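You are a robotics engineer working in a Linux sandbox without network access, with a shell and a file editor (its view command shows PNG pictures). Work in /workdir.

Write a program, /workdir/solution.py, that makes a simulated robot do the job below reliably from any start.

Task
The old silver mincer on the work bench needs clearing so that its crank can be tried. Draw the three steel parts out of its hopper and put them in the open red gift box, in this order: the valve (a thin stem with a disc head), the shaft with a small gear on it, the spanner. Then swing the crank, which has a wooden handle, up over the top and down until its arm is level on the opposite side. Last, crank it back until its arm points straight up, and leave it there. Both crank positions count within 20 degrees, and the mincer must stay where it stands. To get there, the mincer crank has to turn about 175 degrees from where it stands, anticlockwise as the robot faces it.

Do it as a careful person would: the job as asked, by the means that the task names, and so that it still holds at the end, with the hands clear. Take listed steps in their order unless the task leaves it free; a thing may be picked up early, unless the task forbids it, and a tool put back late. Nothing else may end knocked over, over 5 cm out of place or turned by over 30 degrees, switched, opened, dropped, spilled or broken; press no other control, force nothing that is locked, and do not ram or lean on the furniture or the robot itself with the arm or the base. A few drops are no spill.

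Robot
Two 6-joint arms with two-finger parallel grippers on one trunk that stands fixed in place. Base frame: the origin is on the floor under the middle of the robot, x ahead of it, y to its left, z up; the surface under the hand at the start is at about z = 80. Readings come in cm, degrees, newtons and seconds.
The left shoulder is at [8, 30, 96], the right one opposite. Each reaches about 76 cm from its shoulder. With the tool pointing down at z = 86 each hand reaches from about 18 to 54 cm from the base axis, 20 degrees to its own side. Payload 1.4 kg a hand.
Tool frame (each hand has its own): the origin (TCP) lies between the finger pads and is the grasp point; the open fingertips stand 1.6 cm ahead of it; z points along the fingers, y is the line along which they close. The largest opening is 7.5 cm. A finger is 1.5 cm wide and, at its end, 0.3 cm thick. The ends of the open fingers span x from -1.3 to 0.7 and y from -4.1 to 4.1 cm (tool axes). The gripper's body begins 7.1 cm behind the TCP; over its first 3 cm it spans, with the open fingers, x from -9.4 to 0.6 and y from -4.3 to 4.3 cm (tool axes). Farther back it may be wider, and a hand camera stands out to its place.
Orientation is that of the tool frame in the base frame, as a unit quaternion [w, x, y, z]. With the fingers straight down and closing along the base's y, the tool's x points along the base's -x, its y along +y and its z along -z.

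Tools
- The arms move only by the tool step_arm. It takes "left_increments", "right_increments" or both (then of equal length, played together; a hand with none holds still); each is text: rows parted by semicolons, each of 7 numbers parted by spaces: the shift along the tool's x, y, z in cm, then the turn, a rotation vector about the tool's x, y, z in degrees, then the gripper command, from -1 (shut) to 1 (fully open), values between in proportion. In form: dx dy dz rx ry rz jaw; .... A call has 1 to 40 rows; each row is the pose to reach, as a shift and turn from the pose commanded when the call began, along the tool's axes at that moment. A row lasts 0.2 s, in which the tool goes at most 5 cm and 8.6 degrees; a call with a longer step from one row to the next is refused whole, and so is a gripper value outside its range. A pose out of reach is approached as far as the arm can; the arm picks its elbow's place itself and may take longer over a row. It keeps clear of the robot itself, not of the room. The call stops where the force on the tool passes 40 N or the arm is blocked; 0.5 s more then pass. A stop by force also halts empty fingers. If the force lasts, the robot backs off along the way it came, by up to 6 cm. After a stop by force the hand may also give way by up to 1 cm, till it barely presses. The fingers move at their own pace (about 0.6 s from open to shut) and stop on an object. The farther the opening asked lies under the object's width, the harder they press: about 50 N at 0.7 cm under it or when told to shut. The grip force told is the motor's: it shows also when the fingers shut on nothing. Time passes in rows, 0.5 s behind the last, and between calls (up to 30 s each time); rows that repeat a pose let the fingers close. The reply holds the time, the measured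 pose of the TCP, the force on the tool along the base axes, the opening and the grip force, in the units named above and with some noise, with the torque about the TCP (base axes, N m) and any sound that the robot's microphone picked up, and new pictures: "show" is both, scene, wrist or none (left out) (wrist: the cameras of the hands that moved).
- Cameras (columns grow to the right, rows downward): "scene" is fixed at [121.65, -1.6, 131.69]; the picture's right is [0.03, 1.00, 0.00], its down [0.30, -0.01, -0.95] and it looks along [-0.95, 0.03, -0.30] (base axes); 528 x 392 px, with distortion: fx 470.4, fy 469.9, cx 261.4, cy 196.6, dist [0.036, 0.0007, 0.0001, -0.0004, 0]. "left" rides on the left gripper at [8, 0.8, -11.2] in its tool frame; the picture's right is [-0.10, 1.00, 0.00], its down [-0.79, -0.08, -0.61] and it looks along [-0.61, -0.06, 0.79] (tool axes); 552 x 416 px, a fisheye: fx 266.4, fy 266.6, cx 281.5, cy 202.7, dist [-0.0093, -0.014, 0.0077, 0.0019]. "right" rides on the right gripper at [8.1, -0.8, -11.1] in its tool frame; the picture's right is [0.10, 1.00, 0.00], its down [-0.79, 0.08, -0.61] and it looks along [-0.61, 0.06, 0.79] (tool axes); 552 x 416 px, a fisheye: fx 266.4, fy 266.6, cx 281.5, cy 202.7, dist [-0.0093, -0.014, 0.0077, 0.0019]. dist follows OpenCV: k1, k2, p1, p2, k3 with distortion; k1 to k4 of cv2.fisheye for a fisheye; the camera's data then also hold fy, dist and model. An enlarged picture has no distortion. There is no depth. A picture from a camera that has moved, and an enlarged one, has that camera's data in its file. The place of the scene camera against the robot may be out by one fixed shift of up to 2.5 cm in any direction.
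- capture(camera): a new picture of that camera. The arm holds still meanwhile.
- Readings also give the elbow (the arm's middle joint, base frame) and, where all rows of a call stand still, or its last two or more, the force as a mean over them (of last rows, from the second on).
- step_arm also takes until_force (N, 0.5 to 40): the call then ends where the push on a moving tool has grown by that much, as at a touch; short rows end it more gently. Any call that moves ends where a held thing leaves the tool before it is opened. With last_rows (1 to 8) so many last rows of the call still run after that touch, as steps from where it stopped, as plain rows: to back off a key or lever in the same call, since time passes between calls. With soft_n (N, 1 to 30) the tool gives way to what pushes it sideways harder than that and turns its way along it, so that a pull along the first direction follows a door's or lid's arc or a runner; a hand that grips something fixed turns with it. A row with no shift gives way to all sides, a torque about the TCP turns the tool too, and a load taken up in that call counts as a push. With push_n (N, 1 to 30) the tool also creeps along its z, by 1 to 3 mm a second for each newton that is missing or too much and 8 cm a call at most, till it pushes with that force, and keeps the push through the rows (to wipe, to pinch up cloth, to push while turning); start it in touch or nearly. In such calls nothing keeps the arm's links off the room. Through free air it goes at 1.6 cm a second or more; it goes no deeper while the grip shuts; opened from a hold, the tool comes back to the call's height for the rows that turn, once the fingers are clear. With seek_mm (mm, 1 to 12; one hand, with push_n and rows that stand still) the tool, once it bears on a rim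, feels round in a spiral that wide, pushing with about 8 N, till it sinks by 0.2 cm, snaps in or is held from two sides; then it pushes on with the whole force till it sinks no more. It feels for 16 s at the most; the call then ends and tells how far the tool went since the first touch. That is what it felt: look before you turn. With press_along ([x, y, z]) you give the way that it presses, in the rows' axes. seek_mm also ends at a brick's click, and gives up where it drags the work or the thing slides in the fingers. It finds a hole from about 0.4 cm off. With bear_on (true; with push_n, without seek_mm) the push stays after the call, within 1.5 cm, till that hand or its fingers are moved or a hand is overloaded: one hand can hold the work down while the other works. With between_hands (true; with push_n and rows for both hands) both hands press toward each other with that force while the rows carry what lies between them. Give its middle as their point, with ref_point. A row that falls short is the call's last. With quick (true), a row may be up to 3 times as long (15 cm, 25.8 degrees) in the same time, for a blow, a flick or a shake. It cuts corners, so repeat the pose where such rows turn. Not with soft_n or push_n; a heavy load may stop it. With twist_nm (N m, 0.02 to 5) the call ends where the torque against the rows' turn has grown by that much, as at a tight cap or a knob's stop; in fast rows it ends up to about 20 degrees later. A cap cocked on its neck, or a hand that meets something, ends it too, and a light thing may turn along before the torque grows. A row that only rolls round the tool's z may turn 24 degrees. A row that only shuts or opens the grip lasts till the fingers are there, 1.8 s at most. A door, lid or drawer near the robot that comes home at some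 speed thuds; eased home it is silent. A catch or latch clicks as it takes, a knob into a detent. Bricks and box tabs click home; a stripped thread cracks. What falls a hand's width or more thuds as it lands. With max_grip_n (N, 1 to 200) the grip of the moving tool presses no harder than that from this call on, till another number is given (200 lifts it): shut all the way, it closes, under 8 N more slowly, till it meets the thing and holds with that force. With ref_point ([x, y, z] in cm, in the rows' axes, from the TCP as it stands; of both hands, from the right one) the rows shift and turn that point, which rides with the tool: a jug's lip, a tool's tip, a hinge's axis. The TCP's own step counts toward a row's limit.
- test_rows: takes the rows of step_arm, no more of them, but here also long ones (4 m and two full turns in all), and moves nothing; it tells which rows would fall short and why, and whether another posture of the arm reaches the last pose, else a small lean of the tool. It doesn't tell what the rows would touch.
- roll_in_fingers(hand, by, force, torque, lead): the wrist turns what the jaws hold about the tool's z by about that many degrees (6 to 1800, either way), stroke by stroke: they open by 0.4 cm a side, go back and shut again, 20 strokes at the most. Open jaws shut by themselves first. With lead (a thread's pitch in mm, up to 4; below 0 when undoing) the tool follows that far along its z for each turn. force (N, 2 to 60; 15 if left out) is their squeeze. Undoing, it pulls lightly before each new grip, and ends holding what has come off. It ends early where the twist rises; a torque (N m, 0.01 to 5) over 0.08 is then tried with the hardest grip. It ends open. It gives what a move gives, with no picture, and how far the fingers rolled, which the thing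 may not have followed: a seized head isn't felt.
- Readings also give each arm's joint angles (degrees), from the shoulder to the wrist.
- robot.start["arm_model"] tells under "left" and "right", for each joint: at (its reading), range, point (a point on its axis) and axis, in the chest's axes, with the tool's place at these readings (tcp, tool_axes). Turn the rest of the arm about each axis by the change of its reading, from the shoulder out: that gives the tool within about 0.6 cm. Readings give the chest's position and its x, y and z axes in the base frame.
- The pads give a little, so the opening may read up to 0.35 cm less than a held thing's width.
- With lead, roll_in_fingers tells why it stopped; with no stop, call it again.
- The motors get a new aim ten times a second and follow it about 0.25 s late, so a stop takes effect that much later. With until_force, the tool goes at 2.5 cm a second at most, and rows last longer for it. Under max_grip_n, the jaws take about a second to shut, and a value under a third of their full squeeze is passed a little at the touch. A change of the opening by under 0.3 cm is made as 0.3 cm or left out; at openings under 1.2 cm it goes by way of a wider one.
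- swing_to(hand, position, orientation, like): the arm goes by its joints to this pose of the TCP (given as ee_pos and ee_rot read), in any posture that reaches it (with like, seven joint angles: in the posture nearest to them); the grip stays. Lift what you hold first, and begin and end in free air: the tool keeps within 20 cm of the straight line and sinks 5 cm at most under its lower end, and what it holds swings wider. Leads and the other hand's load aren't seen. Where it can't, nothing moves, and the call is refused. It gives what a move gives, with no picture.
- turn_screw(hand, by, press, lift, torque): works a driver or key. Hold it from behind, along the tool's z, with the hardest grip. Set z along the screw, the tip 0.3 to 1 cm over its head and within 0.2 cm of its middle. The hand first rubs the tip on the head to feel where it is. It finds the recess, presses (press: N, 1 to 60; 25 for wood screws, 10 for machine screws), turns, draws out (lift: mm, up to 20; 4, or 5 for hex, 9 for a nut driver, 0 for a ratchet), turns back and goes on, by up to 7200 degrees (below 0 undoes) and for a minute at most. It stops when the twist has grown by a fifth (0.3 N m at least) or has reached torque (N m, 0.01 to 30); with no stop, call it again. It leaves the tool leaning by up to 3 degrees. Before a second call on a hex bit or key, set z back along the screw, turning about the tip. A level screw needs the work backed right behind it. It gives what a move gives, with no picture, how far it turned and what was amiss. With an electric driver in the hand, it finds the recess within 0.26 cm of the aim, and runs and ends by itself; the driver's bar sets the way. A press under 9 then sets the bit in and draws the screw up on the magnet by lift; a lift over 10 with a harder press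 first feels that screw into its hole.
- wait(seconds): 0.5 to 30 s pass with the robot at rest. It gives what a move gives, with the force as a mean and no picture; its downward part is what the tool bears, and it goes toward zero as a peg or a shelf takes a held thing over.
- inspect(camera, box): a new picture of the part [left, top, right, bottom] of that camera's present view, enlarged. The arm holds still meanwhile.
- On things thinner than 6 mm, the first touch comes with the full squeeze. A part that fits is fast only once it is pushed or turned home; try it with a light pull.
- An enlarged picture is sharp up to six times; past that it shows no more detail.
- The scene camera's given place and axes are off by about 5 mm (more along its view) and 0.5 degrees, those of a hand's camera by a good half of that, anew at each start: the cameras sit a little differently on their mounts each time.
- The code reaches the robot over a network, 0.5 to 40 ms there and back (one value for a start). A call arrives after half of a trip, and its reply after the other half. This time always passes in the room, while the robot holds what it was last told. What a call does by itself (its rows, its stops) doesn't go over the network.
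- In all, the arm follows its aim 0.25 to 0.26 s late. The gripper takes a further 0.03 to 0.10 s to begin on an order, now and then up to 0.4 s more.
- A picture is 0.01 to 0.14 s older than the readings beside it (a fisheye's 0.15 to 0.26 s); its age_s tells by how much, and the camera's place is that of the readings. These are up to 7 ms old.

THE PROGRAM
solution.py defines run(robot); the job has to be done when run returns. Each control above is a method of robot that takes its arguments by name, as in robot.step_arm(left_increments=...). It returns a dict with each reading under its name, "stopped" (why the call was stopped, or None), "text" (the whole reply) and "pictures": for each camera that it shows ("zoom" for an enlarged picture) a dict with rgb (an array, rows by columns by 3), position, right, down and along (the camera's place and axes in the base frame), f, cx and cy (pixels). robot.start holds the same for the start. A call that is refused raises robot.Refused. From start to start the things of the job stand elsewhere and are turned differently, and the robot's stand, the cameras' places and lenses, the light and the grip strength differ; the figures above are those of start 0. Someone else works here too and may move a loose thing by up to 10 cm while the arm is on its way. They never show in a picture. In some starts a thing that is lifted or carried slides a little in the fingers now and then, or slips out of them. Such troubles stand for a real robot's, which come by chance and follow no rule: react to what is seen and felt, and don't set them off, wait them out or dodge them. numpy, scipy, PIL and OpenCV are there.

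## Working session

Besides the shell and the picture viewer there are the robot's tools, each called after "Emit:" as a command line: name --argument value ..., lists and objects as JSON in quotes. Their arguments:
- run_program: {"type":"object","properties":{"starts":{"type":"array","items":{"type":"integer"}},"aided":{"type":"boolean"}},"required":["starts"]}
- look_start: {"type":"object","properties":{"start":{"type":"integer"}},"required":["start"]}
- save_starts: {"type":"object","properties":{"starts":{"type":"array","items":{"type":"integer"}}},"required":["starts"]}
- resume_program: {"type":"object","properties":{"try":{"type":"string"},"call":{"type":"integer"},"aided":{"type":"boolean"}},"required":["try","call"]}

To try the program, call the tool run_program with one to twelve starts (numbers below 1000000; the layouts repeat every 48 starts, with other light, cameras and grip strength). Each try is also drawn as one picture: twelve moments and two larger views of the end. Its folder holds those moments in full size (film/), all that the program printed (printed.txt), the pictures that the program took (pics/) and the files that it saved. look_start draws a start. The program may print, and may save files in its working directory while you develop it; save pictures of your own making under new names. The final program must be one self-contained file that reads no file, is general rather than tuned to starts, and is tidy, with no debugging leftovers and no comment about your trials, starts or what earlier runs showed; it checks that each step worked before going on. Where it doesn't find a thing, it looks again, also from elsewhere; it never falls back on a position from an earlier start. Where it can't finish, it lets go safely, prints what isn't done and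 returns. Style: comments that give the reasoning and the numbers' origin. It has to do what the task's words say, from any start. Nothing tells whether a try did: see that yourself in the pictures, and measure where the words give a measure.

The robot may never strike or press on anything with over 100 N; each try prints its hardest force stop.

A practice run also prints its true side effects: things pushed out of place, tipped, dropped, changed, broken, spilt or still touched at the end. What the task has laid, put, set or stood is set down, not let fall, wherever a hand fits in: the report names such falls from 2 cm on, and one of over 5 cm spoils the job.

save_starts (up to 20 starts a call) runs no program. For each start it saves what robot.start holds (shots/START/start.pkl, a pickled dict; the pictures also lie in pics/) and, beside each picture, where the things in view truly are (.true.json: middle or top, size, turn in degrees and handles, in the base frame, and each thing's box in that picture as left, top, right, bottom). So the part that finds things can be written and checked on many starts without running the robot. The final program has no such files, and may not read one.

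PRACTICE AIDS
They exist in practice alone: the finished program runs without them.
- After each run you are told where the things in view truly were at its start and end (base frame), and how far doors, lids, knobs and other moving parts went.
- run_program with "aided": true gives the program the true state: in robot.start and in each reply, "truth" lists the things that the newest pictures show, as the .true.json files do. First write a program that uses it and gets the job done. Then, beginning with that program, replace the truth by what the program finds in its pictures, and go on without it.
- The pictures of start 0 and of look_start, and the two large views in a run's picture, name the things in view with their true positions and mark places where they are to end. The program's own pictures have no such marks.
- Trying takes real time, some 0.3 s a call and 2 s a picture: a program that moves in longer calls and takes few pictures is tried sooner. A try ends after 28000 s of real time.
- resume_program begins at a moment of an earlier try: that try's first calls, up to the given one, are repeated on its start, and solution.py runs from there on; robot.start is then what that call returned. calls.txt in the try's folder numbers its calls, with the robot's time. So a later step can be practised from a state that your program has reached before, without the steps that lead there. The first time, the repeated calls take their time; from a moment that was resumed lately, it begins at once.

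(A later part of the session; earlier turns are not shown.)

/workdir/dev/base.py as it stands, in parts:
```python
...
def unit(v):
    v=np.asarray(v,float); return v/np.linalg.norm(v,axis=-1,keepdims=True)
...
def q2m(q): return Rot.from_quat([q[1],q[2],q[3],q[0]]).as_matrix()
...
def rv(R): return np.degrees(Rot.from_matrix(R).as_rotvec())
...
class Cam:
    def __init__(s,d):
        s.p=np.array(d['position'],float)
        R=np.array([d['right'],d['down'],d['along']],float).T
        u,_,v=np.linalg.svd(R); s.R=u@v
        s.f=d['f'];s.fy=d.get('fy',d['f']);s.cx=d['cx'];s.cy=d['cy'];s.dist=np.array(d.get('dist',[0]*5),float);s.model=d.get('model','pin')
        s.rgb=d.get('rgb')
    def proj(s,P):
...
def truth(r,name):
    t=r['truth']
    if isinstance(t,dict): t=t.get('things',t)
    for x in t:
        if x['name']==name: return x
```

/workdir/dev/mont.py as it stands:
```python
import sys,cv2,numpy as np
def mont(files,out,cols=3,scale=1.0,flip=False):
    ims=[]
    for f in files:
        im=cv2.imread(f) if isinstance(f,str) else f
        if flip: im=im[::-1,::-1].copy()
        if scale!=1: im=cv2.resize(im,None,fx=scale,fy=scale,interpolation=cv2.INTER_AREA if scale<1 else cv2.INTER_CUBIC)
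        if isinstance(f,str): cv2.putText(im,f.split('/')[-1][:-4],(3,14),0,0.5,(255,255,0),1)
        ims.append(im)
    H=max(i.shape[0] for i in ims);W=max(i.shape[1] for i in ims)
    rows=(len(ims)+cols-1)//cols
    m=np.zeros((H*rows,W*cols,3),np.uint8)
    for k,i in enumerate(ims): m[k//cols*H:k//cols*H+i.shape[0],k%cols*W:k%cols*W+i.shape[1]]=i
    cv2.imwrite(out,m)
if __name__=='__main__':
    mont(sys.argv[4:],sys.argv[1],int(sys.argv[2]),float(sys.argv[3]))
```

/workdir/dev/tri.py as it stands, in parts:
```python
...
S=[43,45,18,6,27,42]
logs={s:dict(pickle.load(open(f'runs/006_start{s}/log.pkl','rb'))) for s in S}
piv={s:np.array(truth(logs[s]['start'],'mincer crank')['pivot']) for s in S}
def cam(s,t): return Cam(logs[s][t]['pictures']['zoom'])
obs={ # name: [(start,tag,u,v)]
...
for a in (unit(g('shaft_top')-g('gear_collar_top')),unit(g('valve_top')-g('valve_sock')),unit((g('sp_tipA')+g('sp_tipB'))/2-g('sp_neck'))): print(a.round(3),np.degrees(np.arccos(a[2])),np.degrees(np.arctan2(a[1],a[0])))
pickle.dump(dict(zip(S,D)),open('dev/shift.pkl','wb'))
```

View /workdir/dev/m.png

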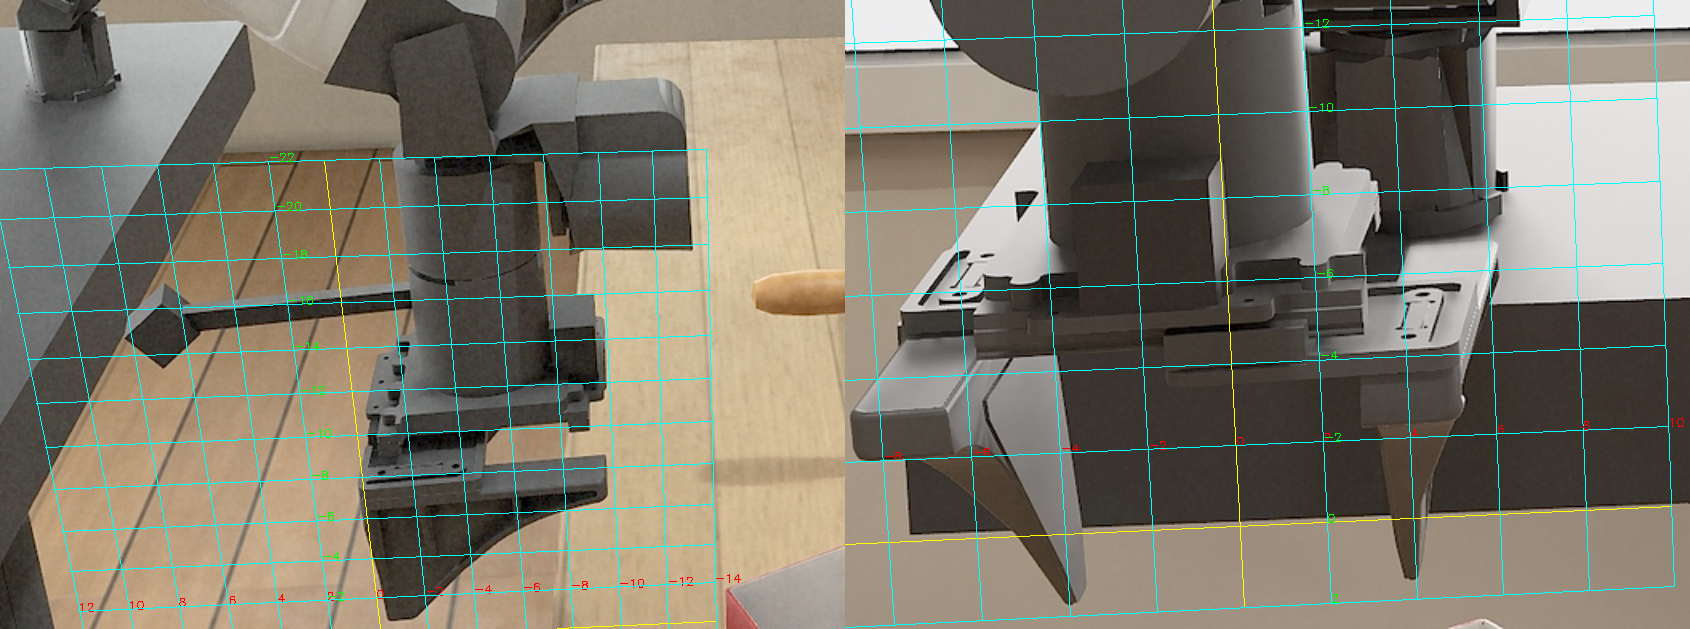

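```bash
cd /workdir; cat > dev/rect.py <<'EOF'
import sys; sys.path.insert(0,'dev')
from base import *
from mont import mont
SH=pickle.load(open('dev/shift.pkl','rb'))
def load(s,tag):
    lg=dict(pickle.load(open(f'runs/006_start{s}/log.pkl','rb')))
    c=Cam(lg[tag]['pictures']['zoom']); c.p=c.p-SH[s]-np.array(truth(lg['start'],'mincer crank')['pivot']); return c
def rect(c,o,a,b,sr,tr,k=50):
    o=np.array(o,float)
    if b is None: b=unit(np.cross(a,o-c.p))
    S,T=np.meshgrid(np.arange(sr[0],sr[1],1/k),np.arange(tr[0],tr[1],1/k))
    uv=c.proj(o+S[...,None]*a+T[...,None]*b).astype(np.float32)
    im=cv2.remap((255*(c.rgb/255.)**0.7).astype(np.uint8)[...,::-1].copy(),uv[...,0],uv[...,1],cv2.INTER_CUBIC)
    for s in range(int(np.ceil(sr[0])),int(sr[1])+1):
        x=int((s-sr[0])*k); im[::4,min(x,im.shape[1]-1)]=(255,255,0); cv2.putText(im,str(s),(x+2,12),0,0.4,(0,255,0),1)
    for t in range(int(np.ceil(tr[0])),int(tr[1])+1):
        y=int((t-tr[0])*k); im[min(y,im.shape[0]-1),::4]=(255,255,0) if t else (0,255,255); cv2.putText(im,str(t),(2,y-2),0,0.4,(0,0,255),1)
    return im
U=np.array([np.cos(np.radians(65)),np.sin(np.radians(65)),0]);Z=np.array([0,0,1.])
ax=lambda t:U*np.sin(np.radians(t))+Z*np.cos(np.radians(t))
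if __name__=='__main__':
    ims=[]
    for s in (18,42):
        c=load(s,'top')
        ims+=[rect(c,[8.1,.2,7.1],ax(27),None,(-4,6.2),(-2.1,2.1)),rect(c,[4.6,-3.3,7.3],ax(-14.6),None,(-4,6.2),(-2.1,2.1)),rect(c,[6.85,.15,6.8],ax(9),ax(99),(-4,6.2),(-2.1,2.1))]
    X=np.array([1.,0,0]);Y=np.array([0,1.,0])
    ims+=[rect(load(43,'handle'),[0,-17.1,1.85],X,None,(-9.6,.6),(-2.1,2.1)),rect(load(18,'handle'),[0,-17.1,1.85],X,None,(-9.6,.6),(-2.1,2.1)),rect(load(43,'whole'),[0,0,0],X,None,(-2,8.2),(-3,3))]
    r=unit([0,-17.1,1.85])
    ims+=[rect(load(6,'handle'),[0,0,0],r,np.cross(r,X),(9,19.2),(-2.1,2.1)),rect(load(6,'whole'),[0,0,0],r,np.cross(r,X),(0,10.2),(-2.1,2.1)),rect(load(43,'top'),[5.8,-.4,4.9],X,Y,(-5,5),(-5,5),30)]
    mont(ims,'dev/m.png',3)
EOF
python3 dev/rect.py
```

```text
(no output)
```

View /workdir/dev/m.png

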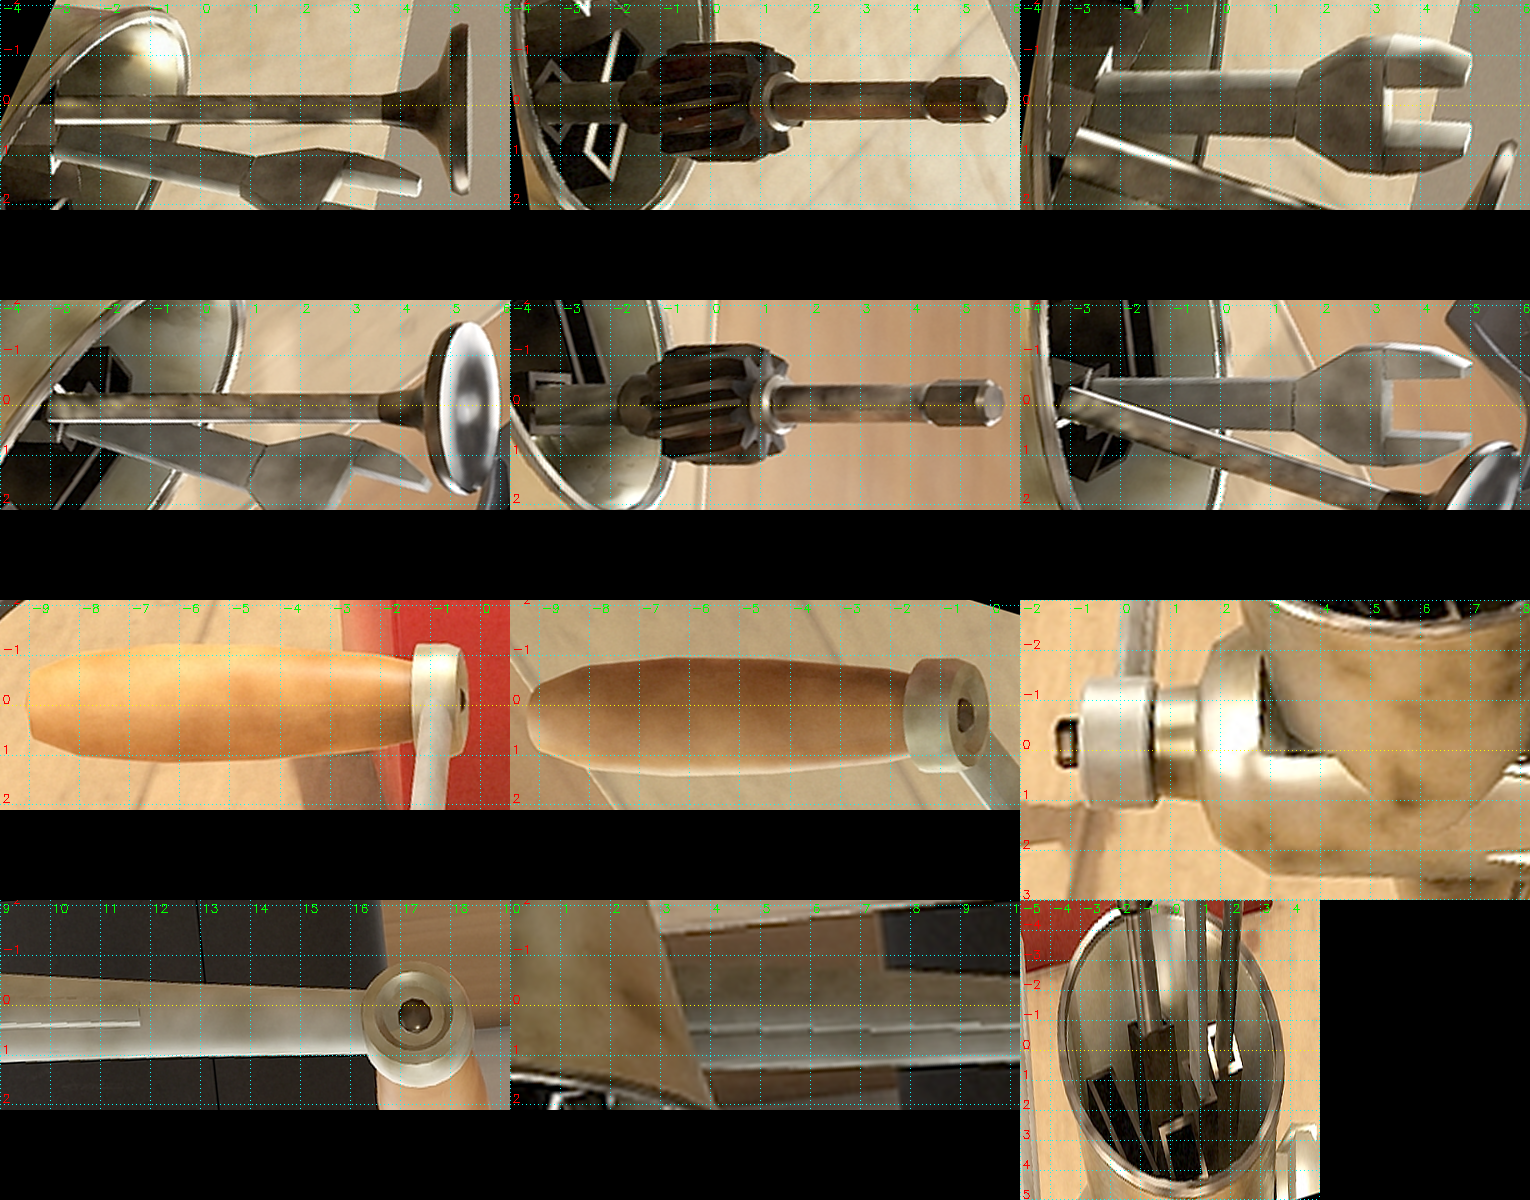

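```bash
cd /workdir; cat > dev/vis.py <<'EOF'
import numpy as np, cv2
from scipy.spatial import ConvexHull
from scipy.spatial.transform import Rotation as Rot
X,Y,Z=np.eye(3)
def unit(v):
    v=np.asarray(v,float); return v/(np.linalg.norm(v,axis=-1,keepdims=True)+1e-12)
def rot(axis,deg): return Rot.from_rotvec(unit(axis)*np.radians(deg)).as_matrix()
def pose(p=(0,0,0),R=np.eye(3)):
    T=np.eye(4);T[:3,:3]=R;T[:3,3]=p;return T
def apply(T,P): return np.asarray(P,float)@T[:3,:3].T+T[:3,3]
inv=np.linalg.inv
def turned(profile,sides=16):
    """convex pieces of a solid of revolution about z"""
    a=np.arange(sides)*2*np.pi/sides
    k=2/(1+np.cos(np.pi/sides))
    return np.array([[k*r*np.cos(t),k*r*np.sin(t),s] for s,r in profile for t in a])
def plate(outline,thick):
    return np.array([[x,w,s] for s,w in outline for x in(-thick/2,thick/2)])
def block(lo,hi): return np.array([[x,y,z] for x in(lo[0],hi[0]) for y in (lo[1],hi[1]) for z in (lo[2],hi[2])],float)
class Shape:
    def __init__(s,pieces):
        s.pieces=[np.asarray(p,float) for p in pieces]; s.planes=[];E=[]
        for P in s.pieces:
            h=ConvexHull(P); eq=h.equations
            s.planes.append(eq[np.unique(eq.round(4),axis=0,return_index=True)[1]])
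            for i,(tri,nb) in enumerate(zip(h.simplices,h.neighbors)):
                for k,j in enumerate(nb):
                    if j>i and eq[i,:3]@eq[j,:3]<0.99999:
                        a,b=np.delete(tri,k); E.append([P[a],P[b],eq[i,:3],eq[j,:3]])
        s.edges=np.array(E)
        allp=np.vstack(s.pieces); s.centre=(allp.min(0)+allp.max(0))/2
    def first_hit(s,eye,D):
        best=np.full(len(D),np.inf)
        for pl in s.planes:
            den=D@pl[:,:3].T; num=-(pl[:,:3]@eye+pl[:,3])
            t=num/np.where(np.abs(den)<1e-9,1e-9,den)
            tin=np.where(den<0,t,0).max(1); tout=np.where(den>=0,t,np.inf).min(1)
            best=np.where(tin<tout,np.minimum(best,tin),best)
        return best
    def distance(s,P):
        return np.min([(P@pl[:,:3].T+pl[:,3]).max(-1) for pl in s.planes],axis=0)
    def contour(s,eye,step):
        a,b,n1,n2=s.edges.transpose(1,0,2)
        k=((eye-a)*n1).sum(1)*((eye-a)*n2).sum(1)<0
        a,b,n=a[k],b[k],(n1+n2)[k]
        ang=np.linalg.norm(unit(b-eye)-unit(a-eye),axis=1)
        ends=np.cumsum(ang); at=np.arange(step/2,ends[-1],step); i=np.searchsorted(ends,at)
        P=b[i]+(a-b)[i]*((ends[i]-at)/ang[i])[:,None]
        T=unit((b-a)[i]); out=unit(np.cross(T,P-eye)); out*=np.sign((out*n[i]).sum(1))[:,None]
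        free=s.first_hit(eye,unit(P+0.05*out-eye))>np.linalg.norm(P-eye,axis=1)+0.4
        return P[free],T[free],out[free]
BINS=12
class View:
    def __init__(s,d,shrink=1):
        R=np.array([d['right'],d['down'],d['along']],float).T
        s.T=pose(d['position'],Rot.from_matrix(R).as_matrix())
        s.f=np.array([d['f'],d.get('fy',d['f'])]);s.c=np.array([d['cx'],d['cy']]);s.k=d.get('dist',[0]*5);s.fish=d.get('model')=='fisheye'
        s.rgb=d['rgb']; s._e=None
    @property
    def eye(s): return s.T[:3,3]
    def project(s,P):
        c=(P-s.eye)@s.T[:3,:3]; xy,z=c[...,:2],c[...,2:]; k=s.k
        if s.fish:
            r=np.linalg.norm(xy,axis=-1,keepdims=True)+1e-9;t=np.arctan2(r,z);t2=np.minimum(t*t,2.0)
            return s.c+s.f*xy/r*t*(1+t2*(k[0]+t2*(k[1]+t2*(k[2]+t2*k[3]))))
        xy=xy/np.maximum(z,0.01); r2=np.minimum((xy*xy).sum(-1,keepdims=True),2)
        return s.c+s.f*xy*(1+r2*(k[0]+r2*k[1]))
    def ray(s,uv):
        xy=(np.asarray(uv,float)-s.c)/s.f; rd=np.linalg.norm(xy,axis=-1,keepdims=True)+1e-9; r=rd;k=s.k
        for _ in range(6):
            r2=r*r; r=rd/(1+r2*(k[0]+r2*(k[1]+(r2*(k[2]+r2*k[3]) if s.fish else 0))))
        t=r if s.fish else np.arctan(r)
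        return np.concatenate([xy/rd*np.sin(t),np.cos(t)],-1)@s.T[:3,:3].T
    def inside(s,uv,m=2):
        h,w=s.rgb.shape[:2]
        return (uv[...,0]>m)&(uv[...,0]<w-1-m)&(uv[...,1]>m)&(uv[...,1]<h-1-m)
    def edges(s):
        if s._e is None:
            im=cv2.GaussianBlur(np.log(s.rgb.astype(np.float32)+25),(0,0),0.9)
            grey=im.mean(2,keepdims=True); im=grey+2.0*(im-grey)
            gx=cv2.Sobel(im,-1,1,0)/8; gy=cv2.Sobel(im,-1,0,1)/8
            a,b,c=[cv2.GaussianBlur(m.mean(2),(0,0),0.6) for m in (gx*gx,gy*gy,gx*gy)]
            g=np.sqrt(np.hypot(a-b,2*c)); th=np.arctan2(2*c,a-b)/2
            yy,xx=np.indices(g.shape,dtype=np.float32); dx,dy=np.cos(th),np.sin(th)
            side=[cv2.remap(g,xx+k*dx,yy+k*dy,cv2.INTER_LINEAR) for k in(-1,1)]
            ridge=(g>=side[0])&(g>side[1])
            floor=max(0.008,2.0*np.median(g))
            w=ridge*g*g/(g*g+floor*floor+0.5*cv2.GaussianBlur(g*g,(0,0),4))
            e=np.stack([w*np.maximum(np.cos(2*(th-k*np.pi/BINS)),0)**4 for k in range(BINS)]).astype(np.float32)
            s._e=e; s._m={}
        return s._e
    def maps(s,sig):
        e=s.edges()
        if sig not in s._m:
            g=lambda m,q:cv2.GaussianBlur(m,(0,0),q)
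            m=np.stack([np.minimum(g(m,sig)*sig*2.507,1) for m in e])
            if sig>1: m=np.stack([q-0.7*g(q,4*sig) for q in m])
            s._m[sig]=m
        return s._m[sig]
    def look(s,m,b,uv):
        h,w=m.shape[1:]; u=np.rint(uv).astype(int); ok=s.inside(uv)
        return m[b,u[...,1].clip(0,h-1),u[...,0].clip(0,w-1)]*ok
def nudge(T,d,c):
    R=Rot.from_rotvec(d[3:]).as_matrix()
    return pose(c+d[:3]-R@c,R)@T
def samples(view,shape,T,others=(),px=4.):
    P,Tn,out=shape.contour(apply(inv(T),view.eye),px/view.f[0])
    W=apply(T,P); keep=np.ones(len(W),bool); dist=np.linalg.norm(W-view.eye,axis=1)
    for sh,To in others:
        Ti=inv(To);e=apply(Ti,view.eye)
        keep&=sh.first_hit(e,unit(apply(Ti,W)-e))>dist
    return P[keep],Tn[keep]
def normals(view,W,Tw):
    uv=view.project(W); t=unit(view.project(W+0.01*Tw)-uv); n=t[:,::-1]*[1,-1]
    return uv,n,np.rint(np.arctan2(n[:,1],n[:,0])/np.pi*BINS).astype(int)%BINS
def polish(view,P,Tn,T0,c,d,info,sigmas):
    e=view.maps(0.7)
    for sig in sigmas:
        T=nudge(T0,d,c);W=apply(T,P);uv,n,b=normals(view,W,Tn@T[:3,:3].T)
        G=np.stack([((view.project(W+0.01*a)-uv)*n).sum(1)/0.01 for a in np.eye(3)],1)
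        J=np.hstack([G,np.cross(W-c-d[:3],G)])
        t=np.arange(-np.ceil(3*sig),np.ceil(3*sig)+.1,0.5 if sig<2 else 1)
        w=view.look(e,b[:,None],uv[:,None]+t[:,None]*n[:,None])**2*np.exp(-t*t/(2*sig*sig))*(t[1]-t[0])
        tot=w.sum(1); off=(w@t)/(tot+1e-9); wt=tot/(tot+0.15)/(4+sig*sig)
        H=(J.T*wt)@J+info
        d=d+np.linalg.solve(H,1.3*(J.T*wt)@off-info@d)
    T=nudge(T0,d,c);uv,n,b=normals(view,apply(T,P),Tn@T[:3,:3].T)
    t=np.array([-1,0,1.]); hit=view.look(e,b[:,None],uv[:,None]+t[:,None]*n[:,None]).max(1)
    return d,hit,view.inside(uv),H
def fit(view,shape,T0,cov,others=(),tries=4000,blur=4,keep=12,c=None):
    c=apply(T0,shape.centre) if c is None else c; info=inv(cov); rng=np.random.default_rng(0)
    P,Tn=samples(view,shape,T0,others,7.)
    W=apply(T0,P);uv,n,b=normals(view,W,Tn@T0[:3,:3].T)
    D=rng.multivariate_normal(np.zeros(6),cov*1.4,tries); m=view.maps(blur)
    sc=np.concatenate([view.look(m,b,view.project(W+d[:,None,:3]+np.cross(d[:,None,3:],W-c))).sum(1) for d in np.array_split(D,1+tries//500)])
    sc-=0.5*((D@info)*D).sum(1)
    at=view.project(c+D[:,:3]); picked=[]
    for i in np.argsort(-sc)[:400]:
        if sum(np.linalg.norm(at[i]-at[j])<2*blur for j in picked)<3: picked.append(i)
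        if len(picked)==keep: break
    res=[]
    for i in picked:
        d=D[i]
        for sigmas in ([blur]*3+[blur*.7]*3,[2.5,2.5,2,2,1.5,1.5,1.2,1.2]):
            P,Tn=samples(view,shape,nudge(T0,d,c),others)
            d,hit,seen,H=polish(view,P,Tn,T0,c,d,info,sigmas)
        res.append(((hit-0.15*seen).sum()-0.5*d@info@d,d,hit.sum()/max(seen.sum(),1),seen.sum(),H))
    res.sort(key=lambda r:-r[0]); sc,d,q,n,H=res[0]
    return nudge(T0,d,c),dict(score=sc,q=q,n=n,d=d,cov=inv(H),all=[round(r[0]) for r in res])
def doubt(T,c,tcp,shift,turn,hand_shift=0.5,hand_turn=3.):
    """covariance of the nudge"""
    r=c-tcp; A=np.vstack([np.cross(np.eye(3),r).T,np.eye(3)])
    C=A@A.T*np.radians(hand_turn)**2
    return C+np.diag(np.r_[np.square(shift)+hand_shift**2,np.radians(turn)**2])
def draw(view,items,k=1,flip=True):
    im=cv2.resize(view.rgb[...,::-1].copy(),None,fx=k,fy=k,interpolation=cv2.INTER_CUBIC)
    for sh,T,col,*o in items:
        P,_=samples(view,sh,T,o[0] if o else (),3./k)
        for u in (view.project(apply(T,P))+.5)*k-.5:
            if 0<=u[0]<im.shape[1]-1 and 0<=u[1]<im.shape[0]-1: im[int(u[1]+.5),int(u[0]+.5)]=col
    return im[::-1,::-1].copy() if flip else im
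EOF
cat > dev/model.py <<'EOF'
from vis import *
def valve_p(): return [turned([(-5.4,.29),(3.7,.29)],10),turned([(3.7,.29),(4.4,.45)],10),turned([(4.4,.45),(4.75,.85)],12),turned([(4.75,.85),(5.07,1.72),(5.35,1.72)],20)]
def shaft_p(): return [turned([(-5.65,.45),(-1.65,.45)],10),turned([(-1.65,.6),(1.3,.57)],12),turned([(-.9,1.18),(1.0,1.18)],16),turned([(1.3,.4),(4.35,.4)],10),turned([(4.35,.45),(5.62,.45)],10)]
def spanner_p():
    jaw=[(3.3,.52),(3.3,1.2),(4.2,1.15),(4.9,.85),(4.9,.52)]
    return [plate([(-4.9,.52),(-4.9,-.52),(1.55,.52),(1.55,-.52)],.38),plate([(s,k*w) for s,w in[(1.55,.52),(2.6,1.12),(3.3,1.2)] for k in(1,-1)],.4),plate(jaw,.4),plate([(s,-w) for s,w in jaw],.4)]
def seat(c,lean,yaw=-25,side=0): return pose(c,rot(Z,yaw)@rot(X,-lean)@rot(Y,side))
ALONGX=pose(R=rot(Y,90))
PAR=dict(vx=8.1,vy=.2,vz=7.1,vl=27,vs=0,sx=4.6,sy=-3.3,sz=7.3,sl=-14.6,ss=0,px=6.85,py=.15,pz=6.8,pl=9,ps=0,
 rx=5.7,ry=-.5,rz=4.9,ra=3.7,rb=4.85,bx=5.7,by=-.2,ba=2.6,bb=3.3,R=17.28,ang=5.7,hx=0,hr=1,a0=1.1,a1=.65,ax0=-.1,ax1=-.85,hub=1.3,hub0=-.8,hub1=.55,body=2.5,b0=1.5,b1=3.,br=1.5)
def seats(p=PAR): return dict(valve=seat([p['vx'],p['vy'],p['vz']],p['vl'],side=p['vs']),shaft=seat([p['sx'],p['sy'],p['sz']],p['sl'],side=p['ss']),spanner=seat([p['px'],p['py'],p['pz']],p['pl'],side=p['ps']))
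def hopper_p(p=PAR):
    a=np.linspace(0,2*np.pi,25)
    def ring(cx,cy,z,ra,rb): return np.stack([cx+ra*np.cos(a),cy+rb*np.sin(a),z+0*a],1)
    rings=np.stack([ring(p['rx'],p['ry'],p['rz'],p['ra']-t,p['rb']-t) for t in(0,.3)]+[ring(p['bx'],p['by'],1,p['ba']-t,p['bb']-t) for t in (0,.3)],1)
    return [rings[i:i+2].reshape(-1,3) for i in range(24)]
def body_p(p=PAR):
    return [apply(ALONGX,turned(q)) for q in ([(p['hub0'],p['hub']),(p['hub1'],p['hub'])],[(-1.3,.5),(-.8,.5)],[(.55,1.1),(p['b0'],1.1)],[(p['b0'],p['br']),(p['b1'],p['body']),(10.5,p['body'])],[(10.5,3.5),(13,3.5)])]
def crank_p(ang,p=PAR):
    R=p['R'];k=p['hr']
    h=[apply(pose([p['hx'],-R,0])@ALONGX,turned(q)) for q in ([(-9.05,.6*k),(-8,1.0*k),(-6.5,1.17*k),(-5,1.15*k),(-3,1.02*k),(-1.35,.85*k)],[(-1.35,1.1),(-.4,1.1)])]
    arm=np.array([[x+t,-r,k*w] for r,x,w in((0,p['ax0'],p['a0']),(R,p['ax1'],p['a1'])) for t in(-.2,.2) for k in(1,-1)])
    return [q@rot(X,-ang).T for q in h+[arm]]
PARTS=dict(valve=valve_p(),shaft=shaft_p(),spanner=spanner_p())
def mincer(parts=('valve','shaft','spanner'),ang=None,p=PAR):
    S=seats(p)
    return Shape(hopper_p(p)+body_p(p)+crank_p(p['ang'] if ang is None else ang,p)+[apply(S[n],q) for n in parts for q in PARTS[n]])
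def hand_p(opening,grow=0):
    g=opening/2;out=[]
    secs=[(1.6,-.9,.4,.3),(-2,-2.9,.5,1.4),(-4,-5.2,.6,2.2),(-4.8,-9.4,.6,2.7),(-6.3,-9.4,.6,2.7)]
    for k in(1,-1):
        for pair in zip(secs,secs[1:]):
            out.append(np.array([[x,k*y,z+grow] for z,x0,x1,t in pair for x in(x0-grow,x1+grow) for y in(g-grow,g+t+grow)]))
    out.append(block((-9.4,-4.3-grow,-9),(.6+grow,4.3+grow,-6.3+grow)))
    out.append(turned([(-20,3),(-9,3)],12)+[-4.4,0,0])
    return out
EOF
cat > dev/t1.py <<'EOF'
import sys; sys.path.insert(0,'dev')
from model import *
from base import q2m,rv,truth
import pickle,time
from mont import mont
lg=pickle.load(open('runs/005_start0/log.pkl','rb')); st=lg[0][1]
piv=np.array(truth(st,'mincer crank')['pivot']); M=mincer(); ims=[]
for tag,r in lg[3:]:
    side='left' if 'left' in tag else 'right'
    if tag[0]!='z': H=pose(r[side+'_ee_pos'],q2m(r[side+'_ee_rot'])); v=View(r['pictures'][side])
    else: v=View(r['pictures']['zoom'])
    T0=pose(piv+[3,-3,0]); c=apply(T0,M.centre); oth=[(Shape(hand_p(7.5,.3)),H)]
    t=time.time()
    T,i=fit(v,M,T0,doubt(T0,c,H[:3,3],[5,5,.1],[.1,.1,1]),oth,tries=12000,blur=4 if v.fish else 8)
    Ht=pose(piv)@inv(T)@H
    print(tag,'%.1fs q %.2f n %d'%(time.time()-t,i['q'],i['n']),i['all'][:8],'tcp err',(Ht[:3,3]-H[:3,3]).round(2),'rot',rv(Ht[:3,:3]@H[:3,:3].T).round(1))
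    ims.append(draw(v,[(M,T,(0,255,0),oth),(Shape(hand_p(7.5)),H,(255,255,0))]))
mont([ims[k] for k in (0,1,3,7,12,19)],'dev/m.png',3)
EOF
python3 dev/t1.py
```

```text
left30_0 0.5s q 0.33 n 356 [62, 60, 60, 60, 58, 57, 55, 55] tcp err [ 0.33 -0.09  0.5 ] rot [-0.4 -2.6  0.3]
zleft30_0 1.0s q 0.29 n 666 [94, 89, 88, 87, 86, 84, 84, 83] tcp err [ 0.03 -0.29  0.46] rot [-0.3 -2.9  1.1]
left55_0 0.5s q 0.32 n 367 [60, 60, 58, 57, 57, 56, 50, 23] tcp err [-0.1  -0.06  0.69] rot [ 0.4 -0.7  0.7]
zleft55_0 1.0s q 0.33 n 641 [113, 112, 110, 108, 107, 106, 106, 106] tcp err [-0.12 -0.11  1.03] rot [0.8 0.3 0.6]
left70_0 0.5s q 0.33 n 341 [62, 60, 59, 58, 58, 57, 55, 55] tcp err [-0.42 -0.2   0.48] rot [-0.4 -1.7  1.3]
zleft70_0 0.9s q 0.35 n 585 [117, 114, 114, 113, 112, 112, 110, 109] tcp err [-0.33 -0.24  0.38] rot [-0.6 -1.7  1.1]
left55_30 0.5s q 0.33 n 341 [60, 60, 60, 59, 59, 57, 57, 57] tcp err [-0.05 -0.09  0.41] rot [ 0.1 -1.1  0.5]
zleft55_30 0.9s q 0.30 n 665 [100, 100, 99, 98, 97, 95, 95, 95] tcp err [-0.08 -0.33  0.56] rot [ 0.5 -0.6  0.7]
left55_-25 0.5s q 0.33 n 374 [65, 65, 64, 64, 63, 60, 59, 50] tcp err [-0.23 -0.25  0.57] rot [ 0.3 -1.4  0.7]
zleft55_-25 0.9s q 0.35 n 579 [114, 114, 112, 110, 109, 109, 109, 109] tcp err [-0.04  0.2   1.07] rot [-0.6  0.6 -0.5]
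right30_0 0.4s q 0.34 n 190 [34, 34, 34, 33, 33, 33, 33, 30] tcp err [-0.03 -0.62  0.64] rot [-0.6  0.3  2.6]
zright30_0 0.7s q 0.36 n 291 [57, 56, 51, 27, 23, 21, 14, 14] tcp err [ 1.12 -0.93  0.84] rot [0.1 4.2 3. ]
right55_0 0.4s q 0.33 n 254 [44, 41, 40, 39, 39, 38, 22, 12] tcp err [-0.28 -0.17  0.53] rot [-3.  -0.4  0.5]
zright55_0 0.7s q 0.36 n 446 [91, 88, 85, 84, 83, 82, 81, 54] tcp err [-0.3  -0.12  0.57] rot [-3.3 -0.7  0.3]
right70_0 0.4s q 0.32 n 251 [41, 39, 39, 37, 37, 36, 34, 18] tcp err [-0.73 -0.33  0.36] rot [-3.3 -1.  -0.2]
zright70_0 0.7s q 0.34 n 427 [79, 78, 77, 77, 74, 24, 22, 21] tcp err [-0.35 -0.23  0.27] rot [-3.1 -0.5 -0.2]
right55_30 0.4s q 0.31 n 240 [38, 38, 36, 35, 34, 34, 34, 32] tcp err [-0.51 -0.44  0.53] rot [-2.7 -1.   1.1]
zright55_30 0.7s q 0.33 n 505 [92, 90, 89, 89, 86, 84, 83, 64] tcp err [-0.34 -0.25  0.41] rot [-2.6 -0.5  0.6]
right55_-25 0.4s q 0.30 n 315 [46, 46, 46, 41, 19, 15, 8, 7] tcp err [-0.71  0.09  0.88] rot [-3.7 -0.2  0.6]
zright55_-25 0.6s q 0.31 n 392 [60, 58, 58, 57, 56, 55, 43, 37] tcp err [-0.68  0.08  1.  ] rot [-3.8  0.3  0.5]
```

View /workdir/dev/m.png

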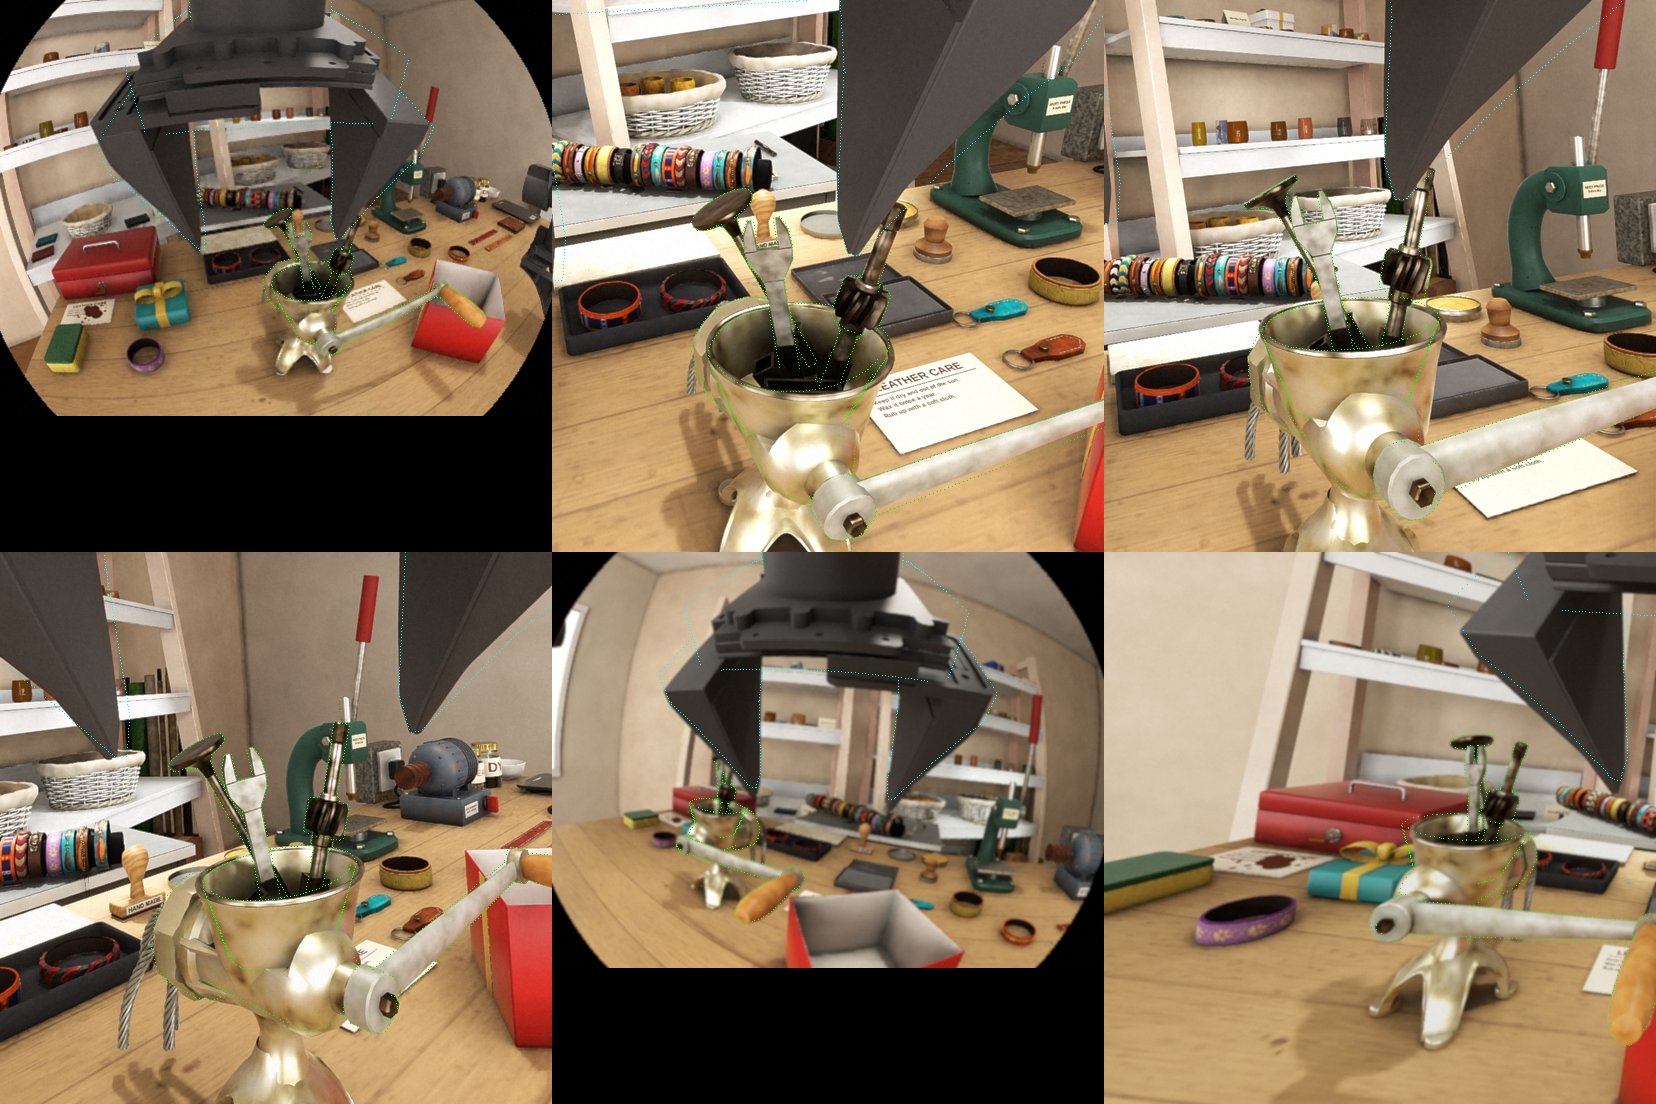

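```bash
cd /workdir; cat > dev/arm.py <<'EOF'
from model import *
import pickle
DOWN=np.diag([-1.,1.,-1.])
def ori(yaw,tilt,roll=0): return rot(Z,yaw)@rot(Y,-tilt)@DOWN@rot(Z,roll)
def q2m(q): return Rot.from_quat([q[1],q[2],q[3],q[0]]).as_matrix()
def rv(R): return np.degrees(Rot.from_matrix(R).as_rotvec())
def shift(T,d): return pose(T[:3,3]+d,T[:3,:3])
LO=np.array([-148,-88,2,-88,-88,-118]);HI=np.array([148,118,175,88,88,118])
def joints(y0,T):
    """vectorised IK: angles, spare reach in cm"""
    R=T[...,:3,:3]; d=T[...,:3,3]-R@np.array([4.41,0,16.62])-[6,y0,96]
    yaw=np.arctan2(d[...,1],d[...,0]); r=np.hypot(d[...,0],d[...,1])-2
    fw=np.stack([np.cos(yaw),np.sin(yaw),0*yaw],-1); lf=np.cross(Z,fw)
    xs,ys,zs=[(R[...,k]*lf).sum(-1) for k in range(3)]
    side=np.arcsin(zs.clip(-1,1)); tilt=np.arctan2((R[...,2]*fw).sum(-1),-R[...,2,2]); roll=np.arctan2(xs,ys)
    wx=r-7.4*np.sin(tilt); wz=d[...,2]+7.4*np.cos(tilt); D=np.hypot(wx,wz); L1,L2=26.39,25.23
    bend=np.arccos(((D*D-L1*L1-L2*L2)/(2*L1*L2)).clip(-1,1))
    a1=np.arctan2(wz,wx)+np.arctan2(L2*np.sin(bend),L1+L2*np.cos(bend))
    q=np.degrees(np.stack([yaw,-a1,bend,a1-bend-tilt,side,roll],-1))+[0,90,13.76,76.29,0,0]
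    return q,L1+L2-D
def slack(y0,T):
    q,spare=joints(y0,T); return np.minimum(spare,np.minimum(q-LO,HI-q).min(-1)/8)
def between(A,B,f):
    d=Rot.from_matrix(A[:3,:3].T@B[:3,:3]).as_rotvec()
    return pose(A[:3,3]+f*(B[:3,3]-A[:3,3]),A[:3,:3]@Rot.from_rotvec(f*d).as_matrix())
def line(A,B,step=3.,turn=7.):
    n=int(max(1,np.ceil(np.linalg.norm(B[:3,3]-A[:3,3])/step),np.ceil(np.linalg.norm(rv(A[:3,:3].T@B[:3,:3]))/turn)))
    return [between(A,B,k/n) for k in range(1,n+1)]
LOG=[]
def keep(tag,r,**kw):
    LOG.append((tag,dict(r,**kw))); pickle.dump(LOG,open('log.pkl','wb')); return r
def truth(r,name):
    for x in r.get('truth',[]):
        if x['name']==name and (name!='gift box' or x['size'][2]>5): return x
class Arm:
    def __init__(s,robot,side):
        s.robot=robot;s.side=side;s.r=robot.start;s.opening=7.5;s.y0=30 if side=='left' else -30
        s.cam=inv(s.pose)@View(robot.start['pictures'][side]).T
    @property
    def pose(s): return pose(s.r[s.side+'_ee_pos'],q2m(s.r[s.side+'_ee_rot']))
    @property
    def width(s): return s.r[s.side+'_width']
    @property
    def force(s): return np.array(s.r[s.side+'_wrist_force'])
    def follow(s,path,opening=None,**kw):
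        if opening is not None: s.opening=opening
        origin=s.pose
        for i in range(0,len(path),40):
            rows=[inv(origin)@T for T in path[i:i+40]]; origin=path[i:i+40][-1]
            text=';'.join(' '.join('%.3f'%x for x in [*T[:3,3],*rv(T[:3,:3]),s.opening/3.75-1]) for T in rows)
            s.r=s.robot.step_arm(**{s.side+'_increments':text},**kw)
            if s.r['stopped']: print('STOP',s.side,s.r['stopped']); return False
        return True
    def move(s,T,opening=None,step=3.,within=None,**kw):
        path=line(s.pose,T,step); sl=slack(s.y0,np.array(path)).min()
        if sl<0.1: print('slack',sl)
        ok=s.follow(path,opening,**kw); errs=[]
        for _ in range(5):
            e=s.pose[:3,3]-T[:3,3]; a=rv(s.pose[:3,:3]@T[:3,:3].T); errs.append((e.round(2).tolist(),round(np.linalg.norm(a),1)))
            if not ok or within is None or np.linalg.norm(e)<within: break
            ok=s.follow(line(s.pose,T))
        print('%.1f'%s.r['clock'],s.side,T[:3,3].round(1),errs,'F',s.force,'w',s.width)
        return ok
    def grip(s,opening,**kw):
        s.follow([s.pose],opening,**kw); print('grip',s.side,opening,s.width,s.r[s.side+'_grasp_force'],s.force)
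    def view(s,tag,around=None,margin=1.5):
        v=View(s.robot.start['pictures'][s.side]); v.T=s.pose@s.cam
        if around is None: r=s.robot.capture(camera=s.side); d=r['pictures'][s.side]
        else:
            uv=v.project(around); m=margin*v.f[0]/np.linalg.norm(np.mean(around,0)-v.eye)
            lo=np.maximum(uv.min(0)-m,0);hi=np.minimum(uv.max(0)+m,v.rgb.shape[1::-1])
            r=s.robot.inspect(camera=s.side,box=[int(x) for x in (*lo,*hi)]); d=r['pictures']['zoom']
        keep(tag,dict(pic=d,H=s.pose,w=s.width,side=s.side,truth=r.get('truth')))
        return View(d)
EOF
cat > dev/build.sh <<'EOF'
#!/bin/bash
cd /workdir; cat dev/vis.py dev/model.py dev/arm.py "$@" | grep -v '^from \(vis\|model\|arm\) import' > solution.py
EOF
chmod +x dev/build.sh
cat > dev/e3.py <<'EOF'
GR=np.array([[0,0,1],[0,1,0],[-1,0,0.]])
def run(robot):
    keep('start',robot.start)
    piv=np.array(truth(robot.start,'mincer crank')['pivot']); TM=pose(piv); M=mincer(); S=seats()
    allp=apply(TM,np.vstack(M.pieces)); top=allp[(allp[:,2]>94)&(allp[:,0]>piv[0]+1)]
    L=Arm(robot,'left');R=Arm(robot,'right')
    tips=np.array([[0,-5,2],[0,5,2],[-3,0,-2],[.5,-6,-3],[.5,6,-3]])
    for A in (L,R):
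        A.move(shift(A.pose,[-2,0,8]))
    R.move(pose([40,-30,108],ori(0,30))); R.view('Rsurvey')
    L.move(pose([44,17,108],ori(-20,35))); L.view('Lsurvey')
    for A in (L,R):
        A.view(A.side+'tips',apply(A.pose,tips),.5)
    for o in (3.5,0):
        R.grip(o); R.view('Rtips%d'%o)
    R.grip(7.5)
    for k,(off,yaw,tilt) in enumerate([([-5,4,13],-25,58),([-4,-6,15],-40,62),([-4,10,12],-40,60)]):
        L.move(pose(piv+off,ori(yaw,tilt)),within=.3); L.view('Llook%d'%k); L.view('Lzlook%d'%k,allp); L.view('Lztop%d'%k,top)
    for n,s in (('valve',5.05),('shaft',3.),('spanner',3.2)):
        G=TM@S[n]@pose([0,0,s],GR)
        L.move(G@pose([0,0,-7]),within=.15); L.view('Lpre'+n); L.view('Lzpre'+n,top)
    L.move(pose([40,22,108],ori(-20,50)))
    R.move(pose([42,-20,110],ori(20,50)))
    for k,(off,yaw,tilt) in enumerate([([-8,-14,16],35,55),([-12,-6,14],35,60)]):
        R.move(pose(piv+off,ori(yaw,tilt))); R.view('Rlook%d'%k); R.view('Rzlook%d'%k,allp); R.view('Rztop%d'%k,top)
    R.move(pose([38,-12,106],ori(50,70)))
    for k,(yaw,tilt,roll) in enumerate([(-45,80,0),(-45,80,-80),(-75,60,60)]):
        L.move(pose([44,0,110],ori(yaw,tilt,roll)),opening=3); R.view('RseesL%d'%k); LOG[-1][1].update(H2=L.pose,w2=L.width)
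    keep('end',{})
EOF
dev/build.sh dev/e3.py
```

```text
(no output)
```

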